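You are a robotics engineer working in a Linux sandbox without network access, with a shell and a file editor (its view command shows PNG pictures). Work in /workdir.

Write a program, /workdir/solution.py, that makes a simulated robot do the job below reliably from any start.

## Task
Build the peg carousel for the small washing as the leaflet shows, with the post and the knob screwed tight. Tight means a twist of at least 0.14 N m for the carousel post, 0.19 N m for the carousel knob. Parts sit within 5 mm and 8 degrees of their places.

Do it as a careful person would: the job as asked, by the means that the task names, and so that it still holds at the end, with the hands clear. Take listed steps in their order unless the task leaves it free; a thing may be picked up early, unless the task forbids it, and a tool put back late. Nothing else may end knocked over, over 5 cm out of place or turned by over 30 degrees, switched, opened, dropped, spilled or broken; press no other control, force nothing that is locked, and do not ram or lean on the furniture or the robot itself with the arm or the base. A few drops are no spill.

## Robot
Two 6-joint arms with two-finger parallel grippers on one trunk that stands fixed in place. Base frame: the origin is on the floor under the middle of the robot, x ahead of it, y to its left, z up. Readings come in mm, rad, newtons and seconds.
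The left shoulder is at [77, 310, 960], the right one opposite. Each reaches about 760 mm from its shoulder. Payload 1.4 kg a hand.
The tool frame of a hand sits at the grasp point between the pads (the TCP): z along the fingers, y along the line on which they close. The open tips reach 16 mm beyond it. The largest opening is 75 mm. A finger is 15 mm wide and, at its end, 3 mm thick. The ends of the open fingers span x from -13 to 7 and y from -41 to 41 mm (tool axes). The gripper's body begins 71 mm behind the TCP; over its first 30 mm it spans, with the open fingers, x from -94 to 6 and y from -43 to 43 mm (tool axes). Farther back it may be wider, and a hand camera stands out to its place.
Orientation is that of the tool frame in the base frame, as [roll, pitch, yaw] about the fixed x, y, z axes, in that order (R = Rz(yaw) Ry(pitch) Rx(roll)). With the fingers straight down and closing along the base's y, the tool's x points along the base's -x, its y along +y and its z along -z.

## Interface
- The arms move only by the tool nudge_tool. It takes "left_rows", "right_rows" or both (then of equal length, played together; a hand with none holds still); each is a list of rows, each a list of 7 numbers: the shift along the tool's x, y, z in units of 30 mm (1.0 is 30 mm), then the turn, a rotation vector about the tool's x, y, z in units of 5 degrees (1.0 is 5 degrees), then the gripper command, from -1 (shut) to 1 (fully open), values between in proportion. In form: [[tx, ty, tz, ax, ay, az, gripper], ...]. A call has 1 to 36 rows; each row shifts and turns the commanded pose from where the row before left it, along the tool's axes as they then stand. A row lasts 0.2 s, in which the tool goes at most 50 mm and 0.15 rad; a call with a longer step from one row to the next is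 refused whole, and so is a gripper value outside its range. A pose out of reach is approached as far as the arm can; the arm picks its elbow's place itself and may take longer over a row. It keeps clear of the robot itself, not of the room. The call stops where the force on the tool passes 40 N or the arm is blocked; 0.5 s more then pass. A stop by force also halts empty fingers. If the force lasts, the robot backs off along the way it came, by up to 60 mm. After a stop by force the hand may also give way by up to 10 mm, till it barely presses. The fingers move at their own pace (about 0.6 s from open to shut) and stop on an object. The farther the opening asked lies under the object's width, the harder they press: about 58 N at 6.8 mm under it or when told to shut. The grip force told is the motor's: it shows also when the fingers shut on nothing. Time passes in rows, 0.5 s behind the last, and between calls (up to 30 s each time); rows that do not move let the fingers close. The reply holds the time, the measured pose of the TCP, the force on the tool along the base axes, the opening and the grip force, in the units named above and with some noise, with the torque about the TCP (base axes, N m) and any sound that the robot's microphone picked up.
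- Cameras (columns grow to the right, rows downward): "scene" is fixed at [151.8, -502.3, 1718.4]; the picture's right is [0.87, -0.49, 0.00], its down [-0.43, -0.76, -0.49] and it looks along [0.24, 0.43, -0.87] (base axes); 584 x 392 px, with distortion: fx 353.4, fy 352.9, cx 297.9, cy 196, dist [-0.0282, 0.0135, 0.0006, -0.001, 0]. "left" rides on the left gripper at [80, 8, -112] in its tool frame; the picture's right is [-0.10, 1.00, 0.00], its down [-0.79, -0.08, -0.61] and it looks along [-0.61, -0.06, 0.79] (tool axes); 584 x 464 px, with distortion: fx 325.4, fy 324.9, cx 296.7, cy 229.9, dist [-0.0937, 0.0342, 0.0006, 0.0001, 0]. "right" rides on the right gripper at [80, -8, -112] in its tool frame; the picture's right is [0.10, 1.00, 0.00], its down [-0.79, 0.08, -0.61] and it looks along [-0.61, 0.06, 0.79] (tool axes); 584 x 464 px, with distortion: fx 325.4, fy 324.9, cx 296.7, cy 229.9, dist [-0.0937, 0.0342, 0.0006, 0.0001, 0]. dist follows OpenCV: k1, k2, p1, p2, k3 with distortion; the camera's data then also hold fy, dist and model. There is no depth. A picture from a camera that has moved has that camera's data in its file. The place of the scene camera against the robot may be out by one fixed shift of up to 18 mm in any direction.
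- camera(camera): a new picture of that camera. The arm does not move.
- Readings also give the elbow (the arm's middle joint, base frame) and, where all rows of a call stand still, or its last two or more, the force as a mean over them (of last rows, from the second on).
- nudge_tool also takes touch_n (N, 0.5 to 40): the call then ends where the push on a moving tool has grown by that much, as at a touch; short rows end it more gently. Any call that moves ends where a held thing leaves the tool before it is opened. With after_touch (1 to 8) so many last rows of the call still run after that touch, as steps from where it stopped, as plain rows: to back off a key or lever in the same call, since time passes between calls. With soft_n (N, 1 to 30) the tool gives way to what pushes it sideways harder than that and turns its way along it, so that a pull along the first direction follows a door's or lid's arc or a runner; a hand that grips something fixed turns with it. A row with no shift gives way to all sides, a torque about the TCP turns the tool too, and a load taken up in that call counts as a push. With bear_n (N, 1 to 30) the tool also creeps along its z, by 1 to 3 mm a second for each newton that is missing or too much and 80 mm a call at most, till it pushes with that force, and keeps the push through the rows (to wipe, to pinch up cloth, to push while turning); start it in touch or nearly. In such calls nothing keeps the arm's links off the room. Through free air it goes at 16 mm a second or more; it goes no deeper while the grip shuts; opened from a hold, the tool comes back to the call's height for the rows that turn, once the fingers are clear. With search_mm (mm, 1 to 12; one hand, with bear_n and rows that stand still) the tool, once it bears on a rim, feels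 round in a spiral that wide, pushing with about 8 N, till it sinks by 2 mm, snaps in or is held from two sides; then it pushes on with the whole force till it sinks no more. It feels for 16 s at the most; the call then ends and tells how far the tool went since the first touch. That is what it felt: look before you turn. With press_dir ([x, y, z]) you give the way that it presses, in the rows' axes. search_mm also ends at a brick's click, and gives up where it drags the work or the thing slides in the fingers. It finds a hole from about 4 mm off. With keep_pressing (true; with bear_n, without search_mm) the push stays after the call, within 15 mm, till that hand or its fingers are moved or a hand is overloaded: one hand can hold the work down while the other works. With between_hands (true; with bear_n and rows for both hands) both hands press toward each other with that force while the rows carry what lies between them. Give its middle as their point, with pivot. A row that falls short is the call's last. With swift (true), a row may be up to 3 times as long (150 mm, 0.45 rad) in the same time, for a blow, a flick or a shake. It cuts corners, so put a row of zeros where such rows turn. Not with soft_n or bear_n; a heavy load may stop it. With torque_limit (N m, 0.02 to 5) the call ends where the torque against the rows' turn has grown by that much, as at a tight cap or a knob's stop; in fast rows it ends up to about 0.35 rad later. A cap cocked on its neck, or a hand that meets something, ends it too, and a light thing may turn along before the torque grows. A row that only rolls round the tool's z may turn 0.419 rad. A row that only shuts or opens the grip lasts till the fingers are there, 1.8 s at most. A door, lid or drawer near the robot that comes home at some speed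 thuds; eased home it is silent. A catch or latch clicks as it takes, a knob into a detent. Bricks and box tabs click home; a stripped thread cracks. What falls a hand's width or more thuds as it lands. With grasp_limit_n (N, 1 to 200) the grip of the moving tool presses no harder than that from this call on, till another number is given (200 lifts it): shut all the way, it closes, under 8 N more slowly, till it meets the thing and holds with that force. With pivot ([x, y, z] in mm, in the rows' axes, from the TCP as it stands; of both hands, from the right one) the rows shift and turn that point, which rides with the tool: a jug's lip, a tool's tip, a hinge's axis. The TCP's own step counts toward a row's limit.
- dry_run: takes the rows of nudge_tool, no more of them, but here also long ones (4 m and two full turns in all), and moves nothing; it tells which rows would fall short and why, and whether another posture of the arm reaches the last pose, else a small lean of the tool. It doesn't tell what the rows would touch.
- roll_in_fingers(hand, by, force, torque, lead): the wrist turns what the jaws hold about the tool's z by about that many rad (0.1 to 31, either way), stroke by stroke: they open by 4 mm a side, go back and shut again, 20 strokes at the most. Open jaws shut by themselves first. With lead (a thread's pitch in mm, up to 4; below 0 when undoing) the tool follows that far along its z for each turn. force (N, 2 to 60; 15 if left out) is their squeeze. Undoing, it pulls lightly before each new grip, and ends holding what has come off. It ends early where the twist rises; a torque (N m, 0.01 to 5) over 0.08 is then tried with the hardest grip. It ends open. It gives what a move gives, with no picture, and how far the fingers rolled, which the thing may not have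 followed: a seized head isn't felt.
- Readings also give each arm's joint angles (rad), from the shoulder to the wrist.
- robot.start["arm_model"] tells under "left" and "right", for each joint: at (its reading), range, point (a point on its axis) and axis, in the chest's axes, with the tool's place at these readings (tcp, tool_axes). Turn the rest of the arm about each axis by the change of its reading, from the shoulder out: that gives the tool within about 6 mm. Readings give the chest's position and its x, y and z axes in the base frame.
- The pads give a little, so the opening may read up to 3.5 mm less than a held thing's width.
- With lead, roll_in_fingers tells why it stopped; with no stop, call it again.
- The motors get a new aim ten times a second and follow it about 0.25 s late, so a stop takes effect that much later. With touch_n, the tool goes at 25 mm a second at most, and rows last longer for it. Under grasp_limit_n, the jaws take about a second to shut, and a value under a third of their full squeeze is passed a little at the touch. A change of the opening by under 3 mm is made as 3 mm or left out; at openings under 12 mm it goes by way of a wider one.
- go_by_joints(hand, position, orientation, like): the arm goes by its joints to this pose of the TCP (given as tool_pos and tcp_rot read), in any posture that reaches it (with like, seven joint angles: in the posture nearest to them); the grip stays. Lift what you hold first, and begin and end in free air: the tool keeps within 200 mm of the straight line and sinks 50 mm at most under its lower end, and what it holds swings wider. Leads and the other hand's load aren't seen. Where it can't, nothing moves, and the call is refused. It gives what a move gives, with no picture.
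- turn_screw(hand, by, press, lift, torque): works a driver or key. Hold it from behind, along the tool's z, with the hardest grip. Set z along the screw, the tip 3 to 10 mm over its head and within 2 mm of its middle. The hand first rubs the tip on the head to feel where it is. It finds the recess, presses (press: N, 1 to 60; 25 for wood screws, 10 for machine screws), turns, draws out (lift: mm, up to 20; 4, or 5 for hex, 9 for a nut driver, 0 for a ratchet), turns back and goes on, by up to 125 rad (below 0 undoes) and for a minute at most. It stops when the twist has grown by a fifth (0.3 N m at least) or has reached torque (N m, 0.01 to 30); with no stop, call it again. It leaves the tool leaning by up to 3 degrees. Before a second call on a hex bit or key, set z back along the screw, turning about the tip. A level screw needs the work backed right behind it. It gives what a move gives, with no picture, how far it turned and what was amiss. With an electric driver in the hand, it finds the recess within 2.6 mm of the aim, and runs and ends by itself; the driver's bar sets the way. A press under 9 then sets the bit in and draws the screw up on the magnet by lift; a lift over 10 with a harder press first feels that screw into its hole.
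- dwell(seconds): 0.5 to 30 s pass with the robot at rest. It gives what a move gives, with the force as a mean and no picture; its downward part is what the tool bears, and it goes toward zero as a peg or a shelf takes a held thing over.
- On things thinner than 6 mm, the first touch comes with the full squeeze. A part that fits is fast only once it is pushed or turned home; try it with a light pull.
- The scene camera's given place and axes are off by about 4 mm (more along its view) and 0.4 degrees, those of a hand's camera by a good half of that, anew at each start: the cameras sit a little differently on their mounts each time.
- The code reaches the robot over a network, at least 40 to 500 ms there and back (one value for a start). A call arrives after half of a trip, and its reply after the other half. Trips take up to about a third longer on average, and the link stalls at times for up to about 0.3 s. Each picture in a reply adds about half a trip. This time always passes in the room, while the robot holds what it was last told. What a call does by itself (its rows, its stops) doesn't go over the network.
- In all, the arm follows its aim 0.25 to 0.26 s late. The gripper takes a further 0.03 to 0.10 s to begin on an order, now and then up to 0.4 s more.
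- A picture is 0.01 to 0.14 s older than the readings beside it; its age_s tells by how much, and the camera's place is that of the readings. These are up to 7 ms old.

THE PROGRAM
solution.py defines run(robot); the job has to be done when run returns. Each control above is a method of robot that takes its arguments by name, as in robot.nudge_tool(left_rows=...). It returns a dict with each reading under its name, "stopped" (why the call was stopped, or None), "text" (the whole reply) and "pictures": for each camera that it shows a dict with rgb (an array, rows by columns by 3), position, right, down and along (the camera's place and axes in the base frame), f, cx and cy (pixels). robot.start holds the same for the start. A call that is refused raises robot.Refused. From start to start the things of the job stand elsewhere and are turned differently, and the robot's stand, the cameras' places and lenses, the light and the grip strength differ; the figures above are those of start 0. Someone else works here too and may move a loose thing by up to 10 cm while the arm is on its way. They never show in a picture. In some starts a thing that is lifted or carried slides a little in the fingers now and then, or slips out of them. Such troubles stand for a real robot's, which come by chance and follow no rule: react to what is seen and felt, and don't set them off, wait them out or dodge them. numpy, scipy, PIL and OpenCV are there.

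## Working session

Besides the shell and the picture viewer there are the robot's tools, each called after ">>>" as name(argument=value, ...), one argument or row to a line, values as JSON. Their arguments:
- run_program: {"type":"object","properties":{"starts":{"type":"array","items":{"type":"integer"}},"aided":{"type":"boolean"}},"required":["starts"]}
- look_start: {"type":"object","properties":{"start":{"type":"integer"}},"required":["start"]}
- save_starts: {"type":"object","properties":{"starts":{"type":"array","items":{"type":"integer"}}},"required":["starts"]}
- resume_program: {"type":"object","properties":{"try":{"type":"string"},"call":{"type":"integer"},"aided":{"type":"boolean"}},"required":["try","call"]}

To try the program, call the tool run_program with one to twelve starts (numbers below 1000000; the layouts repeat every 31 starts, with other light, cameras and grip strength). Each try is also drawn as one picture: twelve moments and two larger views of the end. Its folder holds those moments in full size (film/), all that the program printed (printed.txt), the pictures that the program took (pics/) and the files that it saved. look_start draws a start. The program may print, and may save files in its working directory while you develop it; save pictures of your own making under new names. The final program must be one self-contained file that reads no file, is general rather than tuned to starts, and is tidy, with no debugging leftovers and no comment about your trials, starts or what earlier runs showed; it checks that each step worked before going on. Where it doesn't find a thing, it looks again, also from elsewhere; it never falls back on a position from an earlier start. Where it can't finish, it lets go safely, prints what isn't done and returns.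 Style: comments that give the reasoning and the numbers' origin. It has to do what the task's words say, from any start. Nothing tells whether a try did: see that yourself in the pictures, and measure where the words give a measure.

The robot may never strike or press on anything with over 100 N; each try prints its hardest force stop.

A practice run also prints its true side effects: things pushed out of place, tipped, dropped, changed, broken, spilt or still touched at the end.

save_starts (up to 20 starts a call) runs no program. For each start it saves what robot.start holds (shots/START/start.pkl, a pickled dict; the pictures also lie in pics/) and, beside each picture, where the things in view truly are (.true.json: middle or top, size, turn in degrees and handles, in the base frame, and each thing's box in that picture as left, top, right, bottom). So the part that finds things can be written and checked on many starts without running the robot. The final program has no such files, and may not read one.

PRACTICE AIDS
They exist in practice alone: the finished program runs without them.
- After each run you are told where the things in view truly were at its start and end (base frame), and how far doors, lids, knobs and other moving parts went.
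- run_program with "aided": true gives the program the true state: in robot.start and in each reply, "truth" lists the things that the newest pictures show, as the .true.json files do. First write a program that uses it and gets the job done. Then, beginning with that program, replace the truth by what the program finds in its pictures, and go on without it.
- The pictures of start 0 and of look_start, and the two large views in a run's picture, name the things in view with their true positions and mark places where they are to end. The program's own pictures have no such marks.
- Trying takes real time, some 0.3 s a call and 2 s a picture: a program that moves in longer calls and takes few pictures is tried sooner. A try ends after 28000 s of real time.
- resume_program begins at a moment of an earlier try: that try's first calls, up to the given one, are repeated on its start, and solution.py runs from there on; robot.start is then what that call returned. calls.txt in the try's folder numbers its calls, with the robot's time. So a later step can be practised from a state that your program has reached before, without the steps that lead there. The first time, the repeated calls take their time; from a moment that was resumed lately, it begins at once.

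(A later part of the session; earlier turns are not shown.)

```bash
cd /workdir/dev; cat src/e_finder.py; sed -n 120,250p src/c_picture.py
```

```text
# ---------------------------------------------------------------------------- finding things

KIT = {"dish": 1, "arm": 6, "knob": 1, "peg": 6, "hub": 1, "disc": 1, "foot": 1, "post": 1}  # the surest to find first
# The ways a part rests on a flat floor, each with the yaws in which it looks different.
ROUND, HALVES = [0], (range(0, 180, 6), range(180, 360, 6))
RESTS = {kind: [(np.eye(4), ROUND)] for kind in ("dish", "knob", "disc", "foot")}
RESTS["hub"] = [(np.eye(4), range(0, 60, 6))]
# An arm lies with its eye on a rest, with its eye on the floor, or on either side.
RESTS["arm"] = list(itertools.product([np.eye(4), at(-48.5) @ turn(y=10.4) @ at(48.5)]
                                      + [at(z=6.8) @ turn(y=-1.8) @ turn(x=side) for side in (-90, 90)], HALVES))
RESTS["peg"] = [(np.eye(4), range(0, 180, 30))] + [
    (at(z=half) @ turn(y=90 - (10.5 - half) * 1.15) @ turn(z=roll), range(0, 360, 12)) for half, roll in ((6.5, 0), (4.9, 90))]
RESTS["post"] = [(np.eye(4), ROUND)] + [(at(z=11) @ turn(y=90), yaws) for yaws in HALVES]
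TRAYS = {"arm tray": ("arm", ARM_RESTS), "peg tray": ("peg", PEG_HOLDERS)}
YAW_SIGMA = {"arm": 5, "hub": 5, "peg": 20}  # the other parts are round


class Finder:
    """Searches one picture of a hand camera for the things that the world doesn't know."""
    CELL = 16  # px of the halved picture: so far a shape can be shifted and still look the same

    def __init__(self, world, picture, side, openings, least_share):
        self.world, self.picture, self.side, self.openings = world, picture, side, openings
        self.least_share = least_share  # of a thing has to show; where much is hidden, a wrong pose may fit as well
        self.small = picture.halved()
        self.hints = []  # places where something may be that has to be seen from nearer or from another side

    def known(self):
        return [t for t in self.world.things if t.kind in KIT and not t.doubted]

    def prepare(self, kind):
        """Maps of the kind's colour and of edges, kept to where the table isn't hidden by the hands or by known parts."""
        small = self.small
        small.pose = self.world.tool(self.side) @ self.world.mount(self.side)
        height, width = small.rgb.shape[:2]
        points = small.on_level(np.stack(np.meshgrid(np.arange(width), np.arange(height)), -1), TRAY_Z)
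        bodies = self.world.bodies(self.side, self.openings, [t for t in self.world.things if t not in self.known()])
        free = np.zeros((height, width), np.float32)
        free.flat[unhidden(apply(inv(small.pose), points), bodies)] = 1
        self.tints = np.pad(small.colour_map(SHAPES[kind].colour) * free, small.PAD)[None]
        self.edges = small.edge_maps() * np.pad(cv2.dilate(free, np.ones((3, 3))), small.PAD)

    def matches(self, kind, pixel, reach):
        """For each way to rest, the best (score, pixel, pose) of a part whose middle shows within reach of a pixel."""
        shape, small, found = SHAPES[kind], self.small, []

        def resting(u, yaw):
            spot = small.on_level(u, TRAY_Z + middle[2])[0]
            return at(*small.on_level(u, self.world.floor(spot, kind) + middle[2])[0], yaw) @ at(*-middle) @ rest

        for rest, yaws in RESTS[kind]:
            middle, best = apply(rest, shape.middle), (0,)
            frame = inv(small.pose) @ resting(pixel, 0) @ inv(rest) @ at(*middle)
            for yaw in yaws:
                T = frame @ at(yaw=yaw) @ at(*-middle) @ rest
                u = small.pixels(apply(T, shape.core))
                share = small.shifted_mean(self.tints, np.zeros(len(u), int), u, reach)
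                if share.max() > 0.45:
                    points, tangents = shape.own_edges(inv(T)[:3, 3], 100)
                    u, normals, _ = small.edge_pixels(apply(T, points), tangents @ T[:3, :3].T)
                    scores = small.shifted_mean(self.edges, small.bins(normals), u, reach) * share
                    shift = np.array(np.unravel_index(scores.argmax(), scores.shape))[::-1] - reach
                    best = max(best, (scores.max(), pixel + shift, yaw), key=lambda b: b[0])
            if best[0] > 0.2:
                found.append((*best[:2], resting(*best[1:])))
        return found

    def guesses(self, kind):
        """The matches of all cells that hold some of the kind's colour and are near enough to tell, the best first."""
        small, reach, found = self.small, self.CELL, []
        for y, x in itertools.product(*(range(reach, n + reach, 2 * reach) for n in small.rgb.shape[:2])):
            around = self.tints[0, y + small.PAD - 2 * reach:, x + small.PAD - 2 * reach:][:4 * reach, :4 * reach]
            if np.linalg.norm(small.on_level((x, y), TRAY_Z)[0] - small.pose[:3, 3]) < 620 and around.sum() > 12:
                found += self.matches(kind, np.array([x, y]), reach)
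        return sorted(found, key=lambda f: -f[0])

    def trial(self, kind, T):
        """Adds a thing at about T and fits it. Its direction from the camera is known better than its place."""
        world, middle = self.world, SHAPES[kind].middle
        A = adjoint(inv(T) @ at(*apply(T, middle)))
        lies = tilt_of(T) > 45
        noise = spread([100, 100, 1 if lies else 0.15], [2 * lies + 0.2] * 2 + [5 if lies else YAW_SIGMA.get(kind, 0.01)])
        thing = world.add(kind, T, A @ noise @ A.T)
        X, rates = world.in_camera(self.side, thing)
        rates = self.picture.pixel_rates(apply(X, middle)) @ X[:3, :3] @ np.c_[np.eye(3), -skew(middle)] @ rates
        world.measure(rates, np.zeros(2), 3.0)
        others = world.bodies(self.side, self.openings, [t for t in world.things if t is thing or t.doubted])
        if kind == "peg" and not lies and not world.one("peg tray"):
            others.append((SLEEVE, X))
        return thing, world.fit(self.picture, self.side, thing, others)

    def merit(self, kind, T):
        """The quality of the fit near T, 0 if it's of another colour; and how much of it is in the open."""
        thing, fit = self.trial(kind, T)
        self.world.remove(thing)
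        hands = self.world.bodies(self.side, self.openings, self.world.things)
        in_view = len(seen_edges(self.picture, thing.shape, fit.pose(), hands)[0]) / max(fit.count, 1)
        return fit.quality * (fit.colour > 0.5 and fit.share() > 0.35), fit.share() * in_view

    def find(self, kind):
        """Adds new things of a kind one by one, as each makes the camera's pose surer for the next."""
        world, core, done = self.world, SHAPES[kind].core, []

        def taken(T):
            return any(np.mean(t.shape.distance(apply(inv(world.place(t)) @ T, core)) < 3) > 0.25 for t in self.known())

        if len(world.all(kind, doubted=False)) == KIT[kind]:
            return
        self.prepare(kind)
        for _, pixel, _ in self.guesses(kind):
            if len(world.all(kind, doubted=False)) == KIT[kind] or len(done) > KIT[kind] + 5:
                return
            if any(np.linalg.norm(pixel - u) < 5 for u in done):
                continue
            tried = [(*self.merit(kind, T), T) for _, _, T in self.matches(kind, pixel, 5) if not taken(T)]
            if not tried:
                continue
            done.append(pixel)
            note("find", kind, pixel, " ".join("%.2f/%.1f/%.0f" % (m, s, tilt_of(T)) for m, s, T in tried))
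            merit, share, T = max(tried, key=lambda t: t[0] - 0.03 * (tilt_of(t[2]) > 5))  # most parts stand upright
            middle = apply(T, SHAPES[kind].middle)
            sure = merit > 0.66 and np.linalg.norm(middle - self.small.pose[:3, 3]) < (560 if kind in UNMISTAKABLE else 460)
            if kind == "arm":  # its long bar matches in any pose, so the best one has to stand out
                rival = max((m for m, _, other in tried if np.linalg.norm(rotvec(T[:3, :3].T @ other[:3, :3])) > 0.5), default=0)
                sure = sure and merit > max(0.77, rival + 0.06)
            if not sure or share < self.least_share:
                self.hints += [middle] if merit > 0.5 else []
            else:
                thing, fit = self.trial(kind, T)
                world.accept(fit)
                if len(world.all(kind)) > KIT[kind]:
                    world.remove(min(world.all(kind, doubted=True), key=lambda t: apart(t.T, thing.T)))
                self.prepare(kind)

    def find_tray(self, name):
        """Finds a tray by the parts that stand in its places; where several poses suit them, by its own edges."""
        world, (kind, places) = self.world, TRAYS[name]
        standing = [t for t in world.all(kind) if tilt_of(t.T) < 5]
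        if world.one(name) or len(standing) < 4:
            return
        real, nominal = np.array([t.T[:2, 3] for t in standing]), np.array([T[:2, 3] for T in places])
        poses = {}
        for yaw, spot, place in itertools.product(range(0, 360, 4), real, nominal):
            gaps = cdist(real - spot, (nominal - place) @ at(yaw=yaw)[:2, :2].T)
            pairs = np.argwhere(gaps < 12)
            if len(pairs) >= 4:
                a, b = real[pairs[:, 0]] @ [1, 1j], nominal[pairs[:, 1]] @ [1, 1j]
                turning = np.exp(1j * np.angle(np.vdot(b - b.mean(), a - a.mean())))
                middle = a.mean() - turning * b.mean()
                T = at(middle.real, middle.imag, TRAY_Z, np.angle(turning) / DEG)
                poses[pairs.tobytes()] = T, len(pairs)
        best = (0,)
        most = max((count for _, count in poses.values()), default=0)
        for T, count in (p for p in poses.values() if p[1] == most):
            on_it = sum((np.abs(apply(inv(T), t.T[:3, 3])[:2]) < (130, 165)).all() for t in self.known())
            if kind == "peg" or sum(abs(wrap(yaw_of(t.T) - yaw_of(T))) < 20 for t in standing) >= 4:
                tray = self.add_tray(name, T, standing[0])
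                fit = world.fit(self.picture, self.side, tray, world.bodies(self.side, self.openings, [tray]))
                world.remove(tray)
                note("tray", name, T[:2, 3], yaw_of(T), count, on_it, fit.quality)
                best = max(best, (fit.quality + 0.1 * on_it, fit.quality, T), key=lambda b: b[0])
        if best[0] and best[1] > 0.3:
            tray = self.add_tray(name, best[2], standing[0])
            self.holster()
            world.see(self.picture, self.side, self.openings, [tray])

    def holster(self):
        """A peg that stands at a holder is in it, which tells its turn."""
        world, tray = self.world, self.world.one("peg tray")
        for peg, place in itertools.product(world.all("peg", turn_known=False) if tray else (), PEG_HOLDERS):
            if not peg.lies() and apart(peg.T, tray.T @ place) < 8:
                world.seat(peg, tray, place, spread([0.6, 0.6, 0.1], [1.5, 1.5, 3]))
                peg.turn_known = True

    def add_tray(self, name, T, beside):
        tray = self.world.add(name, T, np.zeros((6, 6)))
        self.world.seat(tray, beside, inv(beside.T) @ T, np.zeros((6, 6)))
        rates = np.diag([1.0, 1, 0, 0, 0, 0]) @ self.world.place_rates(tray)  # it shares the part's level error only
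        self.world.redefine(tray, T, rates, spread([2.5, 2.5, 0.1], [0.05, 0.05, 1.5]))
        return tray

    def find_post(self):
        """The post is too plain for the search in cells, so it is tried in its holder first."""
        tray = self.world.one("peg tray")
        if tray and not self.world.one("post"):
            post = self.world.add("post", tray.T @ POST_HOLDER, np.zeros((6, 6)))
            self.world.seat(post, tray, POST_HOLDER, spread([1, 1, 0.1], [1.2, 1.2, 0.01]))
            self.world.see(self.picture, self.side, self.openings, [post])
            post.doubted = not post.sight

    def find_all(self):
        for kind in KIT:
            if kind == "post":
                for name in TRAYS:
                    self.find_tray(name)
                self.find_post()
            if kind != "post" or self.world.one("post"):
                self.find(kind)
        self.holster()
    """The indices of the points X (camera frame) that none of the bodies (shape, pose there) hides."""
    keep = np.arange(len(X))
    for shape, T in bodies:
        corners = apply(T, shape.corners)
        if not len(keep) or not len(corners) or corners[:, 2].max() < 0:
            continue
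        near = np.arange(len(keep))
        if corners[:, 2].min() > 5:
            box, x = corners[:, :2] / corners[:, 2:], X[keep, :2] / X[keep, 2:]
            near = np.flatnonzero((x > box.min(0)).all(1) & (x < box.max(0)).all(1))
        if len(near):
            back = inv(T)
            keep = np.delete(keep, near[shape.hides(back[:3, 3], apply(back, X[keep[near]]))])
    return keep


def seen_edges(picture, shape, T, others):
    """The edge points and tangents (in its own frame) that show of a shape at T in the camera's frame."""
    points, tangents = shape.edges(inv(T)[:3, 3])
    X = apply(T, points)
    u, _, length = picture.edge_pixels(X, tangents @ T[:3, :3].T)
    keep = np.flatnonzero((X[:, 2] > 20) & picture.shows(u) & (length * X[:, 2] > 0.25 * picture.focal[0]))
    keep = keep[unhidden(X[keep], [(shape, T)] + others)]
    return points[keep], tangents[keep]


def colour_share(picture, shape, T, others):
    """The share of a shape's unhidden core that shows its colour; 1 where that can't be told."""
    if shape.colour is None:
        return 1.0
    X = apply(T, shape.core)
    X = X[(X[:, 2] > 20) & picture.shows(picture.pixels(X))]
    X = X[unhidden(X, others)]
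    return float(picture.sample(picture.colour_map(shape.colour), picture.pixels(X)).mean()) if len(X) > 3 else 1.0


class Fit:
    """The pose of a shape against the camera that best joins its edges with a guess and its covariance.

    step is the change from the guess, in the shape's axes. info and pull are the edges' own normal
    equations for that step, and quality is the share of the edges that were found where they belong.
    """
    EDGE_SIGMA = 0.7  # px; an edge point scatters by 0.3 px, but neighbours err alike

    def __init__(self, picture, shape, guess, cov, others):
        self.picture, self.shape, self.guess, self.others = picture, shape, guess, others
        self.root = np.linalg.cholesky(cov + spread(1e-3, 1e-3))
        self.step, self.quality, self.colour, self.reach = np.zeros(6), 0.0, 0.0, 0
        self.points, self.tangents = seen_edges(picture, shape, guess, others)
        self.count = len(self.points)
        if self.count < 12:
            return
        trials = [self.refine(step, reaches) for step, reaches in self.starts()]
        self.step = max(trials, key=lambda t: t[0] - 0.002 * self.surprise(t[1]) ** 2)[1]
        self.points, self.tangents = seen_edges(picture, shape, self.pose(), others)
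        self.count = len(self.points)
        if self.count >= 12:
            self.quality, self.step, self.info, self.pull = self.refine(self.step, (2, 1.5))
            self.colour = colour_share(picture, shape, self.pose(), others)

    def pose(self, step=None):
        return self.guess @ from_step(self.step if step is None else step)

    def surprise(self, step):
        """The length of a step in standard deviations of the guess."""
        return np.linalg.norm(np.linalg.solve(self.root, step))

    def good(self, least=0):
        """More is asked of a wide search or an unlikely result. Shade takes most of a colour, and all of a pale one."""
        wide = np.clip((self.reach - 8) / 12, 0, 1)
        least = max(least, 0.52 + 0.13 * wide, min(0.06 * self.surprise(self.step) + 0.34, 0.8))
        return self.quality > least and (self.colour > 0.12 + 0.45 * wide or self.shape.colour == "pale")

    def share(self):
        """How much of the shape is in the picture and not hidden by others."""
        return self.count / len(self.shape.own_edges(inv(self.pose())[:3, 3], 10000)[0])

    def rates(self, T, points):
        """How the pixels of points move with a step of the shape: n by 2 by 6."""
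        J = self.picture.pixel_rates(apply(T, points)) @ T[:3, :3]
        return np.concatenate([J, np.cross(points[:, None], J)], 2)

    def starts(self):
        """Steps to refine from: a search over shifts in the picture and over the largest other motions."""
        every = slice(None, None, 1 + len(self.points) // 150)
        points, tangents = self.points[every], self.tangents[every]
        G = self.rates(self.guess, points) @ self.root
        shift = G.mean(0)
        rest = (G - shift).reshape(-1, 6)
        sizes, modes = np.linalg.eigh(rest.T @ rest / len(points))
        sizes = np.sqrt(np.maximum(sizes, 0))
        shift_cov = shift @ shift.T + 0.25 * np.eye(2)
        self.reach = reach = int(min(3.5 * np.sqrt(np.linalg.eigvalsh(shift_cov)[1]) + 1, 70))
        if reach < 4 and sizes[-1] < 0.8:
            return [(np.zeros(6), (3, 2))]
        grids = [np.linspace(-2, 2, 1 + 2 * min(int(size * 0.8), most)) if size > 1.25 else [0]
                 for size, most in zip(sizes[:-4:-1], (4, 2, 1))]
        offsets = np.stack(np.meshgrid(*[np.arange(-reach, reach + 1)] * 2), -1)
        found = []
        for weights in itertools.product(*grids):
            z = modes[:, :-4:-1] @ weights
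            z -= shift.T @ np.linalg.solve(shift_cov, shift @ z)
            T = self.pose(self.root @ z)
            u, normals, _ = self.picture.edge_pixels(apply(T, points), tangents @ T[:3, :3].T)
            scores = self.picture.shifted_mean(self.picture.edge_maps(), self.picture.bins(normals), u, reach)
            scores -= 0.003 * (((offsets @ np.linalg.inv(shift_cov)) * offsets).sum(-1) + z @ z)
            for _ in range(2):
                best = offsets[np.unravel_index(scores.argmax(), scores.shape)]
                found.append((scores.max(), best, self.root @ (z + shift.T @ np.linalg.solve(shift_cov, best))))
                scores[np.abs(offsets - best).max(-1) < 5] = -1
        found.sort(key=lambda f: -f[0])
        rivals = [f for f in found if np.abs(f[1] - found[0][1]).max() >= 5 and f[0] > 0.7 * found[0][0]]
        return [(f[2], (4, 3, 3, 2, 2) if sizes[-1] > 1 else (3, 2, 2)) for f in found[:2] + rivals[:2]]

    def refine(self, step, reaches):
        for reach in reaches:
            T = self.pose(step)
            u, normals, length = self.picture.edge_pixels(apply(T, self.points), self.tangents @ T[:3, :3].T)
            offset, contrast = self.picture.find_edges(u, normals, reach)
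            J = np.einsum("nk,nkj->nj", normals, self.rates(T, self.points))
            J -= np.c_[J[:, :3] @ skew(step[3:]), J[:, :3] @ skew(step[:3]) + J[:, 3:] @ skew(step[3:])] / 2  # the step's own bend
            room = np.minimum(length * self.shape.spacing / 3, 1)  # samples closer than 3 px tell the same
            trust = room * np.clip((contrast - 2) / 14, 0, 1) * self.picture.shows(u) / self.EDGE_SIGMA ** 2
            target, miss = offset + J @ step, offset
            for _ in range(3):
                weight = trust / (1 + (3 * miss / reach) ** 2) ** 2
                info, pull = J.T @ (J * weight[:, None]), J.T @ (weight * target)
                step = self.root @ np.linalg.solve(np.eye(6) + self.root.T @ info @ self.root, self.root.T @ pull)
                miss = target - J @ step
        quality = np.sum(room * np.clip((contrast - 2) / 6, 0, 1) * np.exp(-miss ** 2)) / room.sum()
        return float(quality), step, info, pull
```

```bash
cd /workdir/dev; cat t28.py; echo ------; cat rp.py; echo -----; cat dl.py; echo ----; cat src/f_hands.py
```

```text
from dl import *; import glob
run=glob.glob('/workdir/runs/036_start10')[0]; T=loads(run+'/tape.pkl')
def get(i):
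    n,k,r=T[i]; p=dict(r['pictures']['right']); p['rgb']=cv2.imdecode(p['rgb'],1); return Picture(p)
P=get(3); print(P.rgb[464-348,584-335])
C=pose(rot(np.array([2.98,-4.49,-.24])*DEG)@P.given[:3,:3],P.given[:3,3]+[-18,1,-1])
for k,X in (('dish',at(522,-113,761)),('disc',at(445,-224,761)),('foot',at(530,133,755)),('peg',at(298,-67,761,-88)),('peg',at(360,-64,761,-88)),('peg',at(363,-126,761,-88))):
    f=Fit(P,SHAPES[k],inv(C)@X,spread(6,1),[]); print(k,round(f.quality,2),f.step[:3],round(np.linalg.norm(f.pose()[:3,3])/np.linalg.norm(f.guess[:3,3]),3),round(np.linalg.norm(f.guess[:3,3])))
W=World({s:joints_for(s,read_pose(T[2][2],s)) for s in BASES}); op={s:75 for s in BASES}
W.see(P,'right',op); F=Finder(W,P,'right',op,.8)
for kind in ('dish','peg'):
    F.prepare(kind)
    for sc,px,X in F.guesses(kind)[:4]:
        if tilt_of(X)>45: continue
        th,f=F.trial(kind,X); W.remove(th); print(kind,px,'q %.2f d %.0f->%.0f reach %d sur %.1f'%(f.quality,np.linalg.norm(f.guess[:3,3]),np.linalg.norm(f.pose()[:3,3]),f.reach,f.surprise(f.step)),f.step[3:]/DEG,[(round(f.refine(s,r)[0],2),round(np.linalg.norm(f.pose(s)[:3,3]))) for s,r in f.starts()])
------
"""replay(run, n): runs the program snapshot of a run offline up to call n and returns the Builder"""
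import sys,glob,importlib.util,os,pickle
def replay(run,n,current=False):
    d=glob.glob('/workdir/runs/%s*'%run)[0]
    if not current:
        spec=importlib.util.spec_from_file_location('prog',d+'/prog_used.py'); m=importlib.util.module_from_spec(spec); sys.modules['prog']=m; spec.loader.exec_module(m)
    import hz,cv2
    ck='/tmp/rp_%s_%d.pkl'%(os.path.basename(d),n)
    T=hz.loads(d+'/tape.pkl'); hz.TAPE[0]=False; hz.LOG[0]=open('/tmp/rp_log.txt','w')
    class Stop(BaseException): pass
    class Fake:
        class Refused(Exception): pass
        start=T[0]; i=0; limit=n
        def __getattr__(s,name):
            def g(**k):
                if s.i>=s.limit: raise Stop
                s.i+=1; nm,kk,r=T[s.i]; assert nm==name,(s.i,nm,name)
                if isinstance(r,str): raise s.Refused(r)
                return dict(r,pictures={c:dict(p,rgb=cv2.imdecode(p['rgb'],1)) for c,p in r['pictures'].items()})
            return g
    fake=Fake()
    if os.path.exists(ck) and not current:
        M=pickle.load(open(ck,'rb')); fake.i=n; M.rig.robot=hz.RB[0]=hz.Counted(fake,n)
        for t in M.world.things: t.shape=hz.SHAPES[t.kind]
    else:
        M=hz.Builder(hz.begin(fake))
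        try: M.build()
        except Stop: pass
        rb=M.rig.robot; M.rig.robot=None; pickle.dump(M,open(ck,'wb')); M.rig.robot=rb
    fake.limit=10**9; M.tape=T
    return M
-----
"""dev helpers: truth -> things, overlays"""
import pickle, json, time, sys
import numpy as np, cv2
import prog
from prog import *
from sheet import sheet
np.set_printoptions(precision=2,suppress=True,linewidth=170)
KIND={'carousel foot':'foot','drip dish':'dish','carousel hub':'hub','carousel arm':'arm','hanging peg':'peg','clamp disc':'disc','carousel knob':'knob','carousel post':'post'}
def truth_poses(things):
    out=[]
    for t in things:
        k=KIND.get(t['name'])
        if k: out.append((k,at(t['centre'][0],t['centre'][1],t['foot_top_z'][0],t['yaw']),t))
    return out
def seed(world,things,sig=0.5):
    P=truth_poses(things); flat=lambda mm,d:spread([mm,mm,0.05],[0.03,0.03,d])
    for k,T,t in P:
        if k in ('knob','post'): continue
        if t['tilt']>45:
            T=at(*t['centre'],t['yaw'])@turn(x=90)@at(z=-17); world.add(k,T,spread(2,5))
        else: world.add(k,T,flat(sig,0.7))
    hub=world.one('hub').T; tray=world.add('peg tray',hub@at(-68,99),flat(1,0.7))
    post=world.add('post',tray.T@POST_HOLDER,spread([1.5,1.5,.1],[1,1,.01]))
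    arms=[a for a in world.all('arm') if tilt_of(a.T)<5]; far=max(arms,key=lambda a:a.T[0,3])
    world.add('knob',far.T@at(-1.6,49.4),flat(2,.01))
    world.add('arm tray',far.T@inv(ARM_RESTS[-1]),flat(1.5,1))
def overlay(pic,bodies,k=2,hands=2,flip=True):
    im=cv2.resize(pic.rgb[...,::-1],None,fx=k,fy=k,interpolation=cv2.INTER_CUBIC)
    for i,(s,T) in enumerate(bodies):
        if not len(s.points) and not len(s.cones): continue
        p,_=seen_edges(pic,s,T,bodies[:i]+bodies[i+1:] if len(s.corners) else [])
        if len(p):
            for u in (pic.pixels(apply(T,p))+.5)*k-.5: cv2.circle(im,(int(u[0]*16),int(u[1]*16)),10,(0,0,255),-1,cv2.LINE_AA,4)
    return im[::-1,::-1].copy() if flip else im
def read_pose(r,side): return pose(Rotation.from_euler('xyz',r[side+'_tcp_rot']).as_matrix(),r[side+'_tool_pos'])
def shot(s): return pickle.load(open(f'/workdir/shots/{s}/start.pkl','rb'))
def shot_truth(s): return json.load(open(f'/workdir/shots/{s}/pics/000_scene.true.json'))['things']

def loads(p):
    f=open(p,'rb'); out=[]
    while True:
        try: out.append(pickle.load(f))
        except Exception: return out[0] if len(out)==1 and isinstance(out[0],list) else out
----


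# ------------------------------------------------------------------------------------- hands

def read_pose(reply, side):
    return pose(Rotation.from_euler("xyz", reply[side + "_tcp_rot"]).as_matrix(), reply[side + "_tool_pos"])


def eased(n):
    """n fractions of a way that begins and ends slowly."""
    t = np.arange(1, n + 1) / n
    return t - 0.7 * np.sin(2 * np.pi * t) / (2 * np.pi)


class Room:
    """What one hand has to keep clear of: the table, the things, the trunk and the other arm."""
    # The trunk: a beam up to this x and z, and the shoulders and the scene camera's mast as balls on it.
    BEAM = np.array([150, 895])
    TRUNK = np.array([(60, y, z, 45) for y in (-300, 300) for z in (920, 960, 1000)] + [(0, 0, z, 65) for z in range(930, 1600, 70)])

    def __init__(self, hand, ignore=(), others=None, spin=0):
        """others are the joint angles at which the other arm is to be reckoned with; its present ones by default."""
        self.world, self.side = hand.world, hand.side
        others = [self.world.joints[hand.other.side]] if others is None else others
        # The robot's own guard stops a hand some 40 mm short of the other one.
        self.other = np.concatenate([self.TRUNK + [0, 0, 0, 10]] + [hand.other.balls(q) + [0, 0, 0, 45] for q in others])
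        things = [t for t in self.world.things if t not in ignore and t.holder != self.side]
        self.bodies = [(t.shape, inv(self.world.spun(t, spin))) for t in things]

    def clearance(self, q, local):
        """The least gap (mm, up to 40) of an arm whose joints read q and whose hand is these balls."""
        T, points, axes = self.world.true_chain(self.side, q)
        links = link_balls(points, axes)
        centres, radii = np.r_[apply(T, local[:, :3]), links[:, :3]], np.r_[local[:, 3], links[:, 3]]
        gap = min(40.0, (centres[:, 2] - radii).min() - self.world.charted,
                  (np.linalg.norm(np.maximum(centres[:, ::2] - self.BEAM, 0), axis=1) - radii).min(),
                  (cdist(centres, self.other[:, :3]) - radii[:, None] - self.other[:, 3]).min())
        for shape, back in self.bodies:
            p = apply(back, centres)
            near = np.linalg.norm(np.maximum(np.maximum(shape.low - p, p - shape.high), 0), axis=1) - radii < gap
            if near.any():
                gap = min(gap, (shape.distance(p[near]) - radii[near]).min())
        return gap


class Hand:
    """One arm. Its poses are true ones; the filter's errors turn them into what has to be commanded."""
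    LAG = np.array([0.1, 0.22, 0.17, 0.6, 0.5, 0.55]) * DEG  # friction leaves a moving joint so far behind
    LEVERS = np.array([450, 450, 400, 250, 170, 100])  # mm that the hand goes for a rad of each joint

    def __init__(self, rig, side):
        self.rig, self.world, self.side = rig, rig.world, side
        self.command, self.sure = read_pose(rig.reply, side), False  # the robot's commanded pose
        self.asked = 75.0  # the opening that the fingers are told
        self.width, self.home = 0.0, None  # the width that they gripped last, and that thing's place from the peg tray
        self.idle_twists = [0.05]  # what it reads about the upright (N m) after turning a free screw
        self.way = np.zeros(6)  # the way (-1 to 1) that each joint is told to lead
        self.bias, self.arrivals, self.run_up = np.zeros(6), 0, None  # what the arrivals at this place have taught

    @property
    def other(self):
        return self.rig.hands["left" if self.side == "right" else "right"]

    @property
    def held(self):
        return next((t for t in self.world.things if t.holder == self.side), None)

    def holds(self):
        """Whether the fingers still stand on a thing of the width that they took; the pads give by up to 3.5 mm."""
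        return self.reading("opening") > max(self.width - 5, 0.6)

    def reading(self, name):
        return self.rig.reply[f"{self.side}_{name}"]

    def tool(self):
        return self.world.tool(self.side)

    def joints(self, T):
        return self.world.joints_for(self.side, T)

    def reaches(self, T, spare=0.02):
        return self.world.joint_room(self.side, self.joints(T)) > spare

    def outline(self, opening=None):
        """The hand's balls and those of its load, in the tool frame."""
        balls, load = cached(hand_balls, round(self.reading("opening") if opening is None else opening)), self.held
        return np.r_[balls, np.c_[apply(load.T, load.shape.skin), np.zeros(len(load.shape.skin))]] if load else balls

    def balls(self, q):
        """Fewer and larger balls, for the whole arm with its load when the joints read q."""
        T, points, axes = self.world.true_chain(self.side, q)
        local = self.outline()
        local = np.r_[local[local[:, 3] > 10][::2], local[local[:, 3] <= 10][::9] + [0, 0, 0, 6], [(-10, 0, -10, 20)]]
        return np.r_[np.c_[apply(T, local[:, :3]), local[:, 3]], link_balls(points, axes)]

    # Commands

    def send(self, path, **options):
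        """Plays these joint angles, one for each row, and tells why the robot stopped, if it did."""
        poses, last = [], self.command
        for q in path:
            poses += between(last, chain(self.side, q)[0], 46, 8)
            last = poses[-1]
        for first in range(0, len(poses), 36):
            rows = []
            for T in poses[first:first + 36]:
                step = to_step(inv(self.command) @ T)
                rows.append([float(v) for v in (*step[:3] / 30, *step[3:] / DEG / 5, self.asked / 37.5 - 1)])
                self.command = T
            reply = self.rig.call("nudge_tool", **{self.side + "_rows": rows}, **options)
            if reply["stopped"]:  # the robot then takes the measured pose for its command
                self.command, self.sure = read_pose(reply, self.side), False
                return reply["stopped"]
            if any(name.startswith(self.side + " hand out of reach") for name in reply):
                self.command = chain(self.side, self.world.joints[self.side] + self.bias + self.way * self.LAG)[0]
                self.sure = False
                raise Trouble("the arm fell short of a pose")
        return None

    def step_to(self, q):
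        """A short way by the joints. It ends twice as exactly as rows do, and sets the command that rows start from."""
        T = chain(self.side, q)[0]
        try:
            reply = self.rig.call("go_by_joints", hand=self.side, position=T[:3, 3].tolist(), like=self.reading("joint angles"),
                                  orientation=Rotation.from_matrix(T[:3, :3]).as_euler("xyz").tolist())
        except self.rig.robot.Refused:
            return self.send([q])
        self.command, self.sure = read_pose(reply, self.side) if reply["stopped"] else T, not reply["stopped"]
        return reply["stopped"]

    def settle(self):
        """The robot's command isn't told, so after a stop it is set anew."""
        if not self.sure:
            self.step_to(self.commanded())

    def commanded(self):
        return joints_for(self.side, self.command)

    def set_opening(self, opening, **options):
        self.asked = float(np.clip(opening, 0, 75))
        self.send([self.commanded()], **options)

    def glide(self, poses, **options):
        """Follows these poses, one for each row, with each joint told to lead by its friction's lag."""
        path, last = [], self.commanded() - self.bias - self.way * self.LAG
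        for T in poses:
            q = self.joints(T)
            self.way = np.clip(self.way + (q - last) / (0.15 * DEG), -1, 1)
            path.append(q + self.bias + self.way * self.LAG)
            last = q
        return self.send(path, **options)

    def aim(self):
        """The true pose that the command stands for."""
        return self.world.true_chain(self.side, self.commanded() - self.bias - self.way * self.LAG)[0]

    def slide(self, T, pace=12, **options):
        return self.glide(between(self.aim(), T, pace, pace / 3), **options)

    def arrive(self, T, point=(0, 0, 0), onward=-UP, short=0):
        """Brings a point of the tool frame along onward to so many mm short of its place at T, and learns from the miss.

        Only a joint that has been moving for a while lags by the same angle each time. So the run-up of
        12 mm also turns the tool about the point, in the way that moves even the idlest joint the most.
        """
        if np.abs((self.joints(moved(T, -short * onward)) - self.world.joints[self.side]) * self.LEVERS).max() > 70:
            self.travel(moved(T, -(short + 12) * onward))  # too far to go unchecked
        if self.run_up is None:
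            pivot = at(*apply(T, point))
            starts = self.world.rough_joints(self.side, np.array(
                [moved(pivot @ turn(*a) @ inv(pivot) @ T, -12 * onward) for a in itertools.product((-1.6, 0, 1.6), repeat=3)]))
            ways = self.world.rough_joints(self.side, T) - starts
            room = np.min([self.world.joint_room(self.side, starts + share * ways) for share in (-short / 12, 1.3)], 0)
            self.run_up = ways[np.argmax((np.abs(ways) / (self.LAG + 0.5 * DEG)).min(1) + np.minimum(room - 0.025, 0) * 100
                                         - np.abs(ways).max(1) / (20 * DEG))]
        q, self.way = self.joints(T) - short / 12 * self.run_up, np.sign(self.run_up)
        lead = self.way * self.LAG
        if self.send([q + self.bias - self.run_up - lead]) or self.step_to(q + self.bias + lead):
            raise Trouble("the hand met something")
        self.rig.call("dwell", seconds=0.6)  # that move replies while the arm still has 2 mm to go
        self.arrivals += 1
        self.bias = np.clip(self.bias + max(1 / self.arrivals, 0.4) * (q - self.world.joints[self.side]), -1.2 * DEG, 1.2 * DEG)

    def creep(self, T, short, beyond):
        """Goes on from an arrival short of T to so many mm beyond it, in steps so small that the wrist keeps up."""
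        q = self.joints(T) + self.bias + self.way * self.LAG
        for way in np.linspace(-short, beyond, int((short + beyond) / 0.8) + 2)[1:]:
            if self.step_to(q + way / 12 * self.run_up):
                raise Trouble("the hand met something")
        self.rig.call("dwell", seconds=0.5)

    # Ways through the room

    def waypoints(self, T):
        """Joint angles for poses near T: back along the fingers, higher up and farther in or out."""
        out = (T[:3, 3] - BASES[self.side]) * [1, 1, 0]
        radius = np.linalg.norm(out)
        shifts = [up * UP - inward * out / radius for up in (0, 35, 80, 140, 220) for inward in (-50, 0, 50, 110, 190)
                  if radius - inward > 170 and (up or inward)]
        for shift in shifts + [T[:3, :3] @ v for v in ((0, 0, -30), (0, 0, -70), (50, 0, -10), (-50, 0, -10))]:
            for pitch in (0, 15, 30, 45):
                q = self.joints(pose(rot(np.cross(out, UP) / radius * pitch * DEG) @ T[:3, :3], T[:3, 3] + shift))
                if self.world.joint_room(self.side, q) > 0.03:
                    yield q
                    break

    def route(self, goal, room, scatter):
        """A short and roomy way to these joint angles as stretches (from, to, gaps on the way); None if there is none.

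        It leads over the waypoints of both ends and so many poses that are scattered round them by chance.
        """
        local, ends = self.outline(), np.array([self.world.joints[self.side], goal])
        end_gaps = np.array([room.clearance(q, local) for q in ends])
        nodes = [*ends]
        for end, gap in zip(ends, end_gaps):
            nodes += [q for q in self.waypoints(self.world.true_chain(self.side, end)[0]) if room.clearance(q, local) > 12]
            near = (end + self.rig.random.normal(size=6) * size / self.LEVERS for size in np.tile((12, 25, 50, 90), 5 * scatter))
            nodes += itertools.islice((q for q in near if self.world.joint_room(self.side, q) > 0.02
                                       and room.clearance(q, local) > min(gap + 5, 14)), scatter)
        lengths = cdist(np.array(nodes) * self.LEVERS, np.array(nodes) * self.LEVERS) + 40  # a corner costs time
        cost, stretches = lengths + 80, {}  # a stretch that has been checked is preferred

        def toll(a, b):
            """12 mm cover the arm's lag and swing, and 28 mm the map's errors too; the ends may be tighter."""
            way = np.linspace(a, b, int(np.linalg.norm((b - a) * self.LEVERS) / 14) + 3)
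            far = cdist(way * self.LEVERS, ends * self.LEVERS)
            gaps = np.zeros(len(way))
            for i in np.argsort(-(np.arange(len(way)) * 0.618 % 1)):  # in scattered order, to meet an obstacle early
                gaps[i] = room.clearance(way[i], local)
                if gaps[i] < min(12, *(end_gaps - 1 + 0.1 * far[i])):
                    return np.inf, None
            wanted = np.minimum(28, (end_gaps + 0.35 * far).min(1))
            return 0.6 * np.sum(np.maximum(wanted - gaps, 0) ** 2), (a, b, gaps)

        while len(stretches) < 2500:
            length, before = dijkstra(cost, indices=1, return_predecessors=True)
            if np.isinf(length[0]):
                break
            path = [0]
            while path[-1] != 1:
                path.append(before[path[-1]])
            edges = list(itertools.pairwise(path))
            for edge in edges:
                if edge not in stretches:
                    extra, stretches[edge] = toll(*(nodes[i] for i in edge))
                    cost[edge] = cost[edge[::-1]] = lengths[edge] + extra
                    if extra > 80:
                        break
            else:
                return [stretches[edge] for edge in edges]
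        return None

    def travel(self, T, opening=None):
        """Goes to T by a clear way, slowly at corners and in tight places, with the narrower of both openings."""
        goal, room = self.joints(T), Room(self)
        if not self.reaches(T, 0) or room.clearance(goal, self.outline(opening)) < -3:
            raise NoWay("there is no room for the hand")
        self.settle()
        if opening is not None and opening < self.asked - 3:
            self.set_opening(opening)
        stretches = self.route(goal, room, 0) or self.route(goal, room, 40)
        if stretches is None:
            raise NoWay("there is no clear way for the hand")
        self.way, self.bias, self.arrivals, self.run_up = np.zeros(6), np.zeros(6), 0, None
        path = []
        for a, b, gaps in stretches:
            along = np.linspace(0, np.linalg.norm((b - a) * self.LEVERS) + 1e-6, len(gaps))
            limits = np.clip(1.6 * gaps, 10, 46)  # mm a row
            limits[[0, -1]] = 7
            paces = np.sqrt((limits ** 2 + 20 * np.abs(along[:, None] - along)).min(1))  # 10 mm a row faster with each row
            times = np.r_[0, np.cumsum(2 * np.diff(along) / (paces[1:] + paces[:-1]))]
            rows = np.linspace(0, times[-1], int(times[-1]) + 2)[1:]
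            path += [a + t * (b - a) for t in np.interp(rows, times, along / along[-1])]
        if self.send(path + [goal] * 2):  # a picture is up to 0.14 s old, and a long roll ends late
            raise Trouble("the hand met something")
        if opening is not None and opening > self.asked:
            self.set_opening(opening)


class Rig:
    """The robot's two hands and cameras, with the filter that is fed by them."""

    def __init__(self, robot):
        self.robot, self.reply, self.random = robot, robot.start, np.random.default_rng(0)
        self.world = World({side: joints_for(side, read_pose(self.reply, side)) for side in BASES})
        self.hands = {side: Hand(self, side) for side in BASES}
        self.offsets = {side: [] for side in BASES}
        for side in BASES:
            self.follow_camera(side, Picture(self.reply["pictures"][side]))

    def call(self, name, **arguments):
        self.reply = getattr(self.robot, name)(**arguments)
        for side in BASES:
            self.world.follow(side, joints_for(side, read_pose(self.reply, side)))
        return self.reply

    def openings(self):
        return {side: hand.reading("opening") for side, hand in self.hands.items()}

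    def follow_camera(self, side, picture):
        """A camera's place is the newest reading of its arm, but for a fixed offset of about 1 mm in the base frame."""
        T, read = picture.given @ inv(MOUNTS[side]), read_pose(self.reply, side)
        self.offsets[side].append(np.r_[read[:3, 3] - T[:3, 3], rotvec(read[:3, :3] @ T[:3, :3].T)])
        offset = np.median(self.offsets[side], 0)
        self.world.follow(side, joints_for(side, pose(rot(offset[3:]) @ T[:3, :3], T[:3, 3] + offset[:3])))

    def shoot(self, hand):
        picture = Picture(self.robot.camera(camera=hand.side)["pictures"][hand.side])
        self.follow_camera(hand.side, picture)
        return picture

    def look(self, hands, *focus, most=8):
        """Takes a picture with each hand and fits what they show; a thing is in sight if any of them shows it."""
        sights, pictures = {}, [self.shoot(hand) for hand in hands]
        for hand, picture in zip(hands, pictures):
            self.world.see(picture, hand.side, self.openings(), focus, most)
            sights.update({t: t.sight or sights.get(t, False) for t in self.world.things if t.sight is not None})
        for thing, sight in sights.items():
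            thing.sight = sight
        return pictures
```

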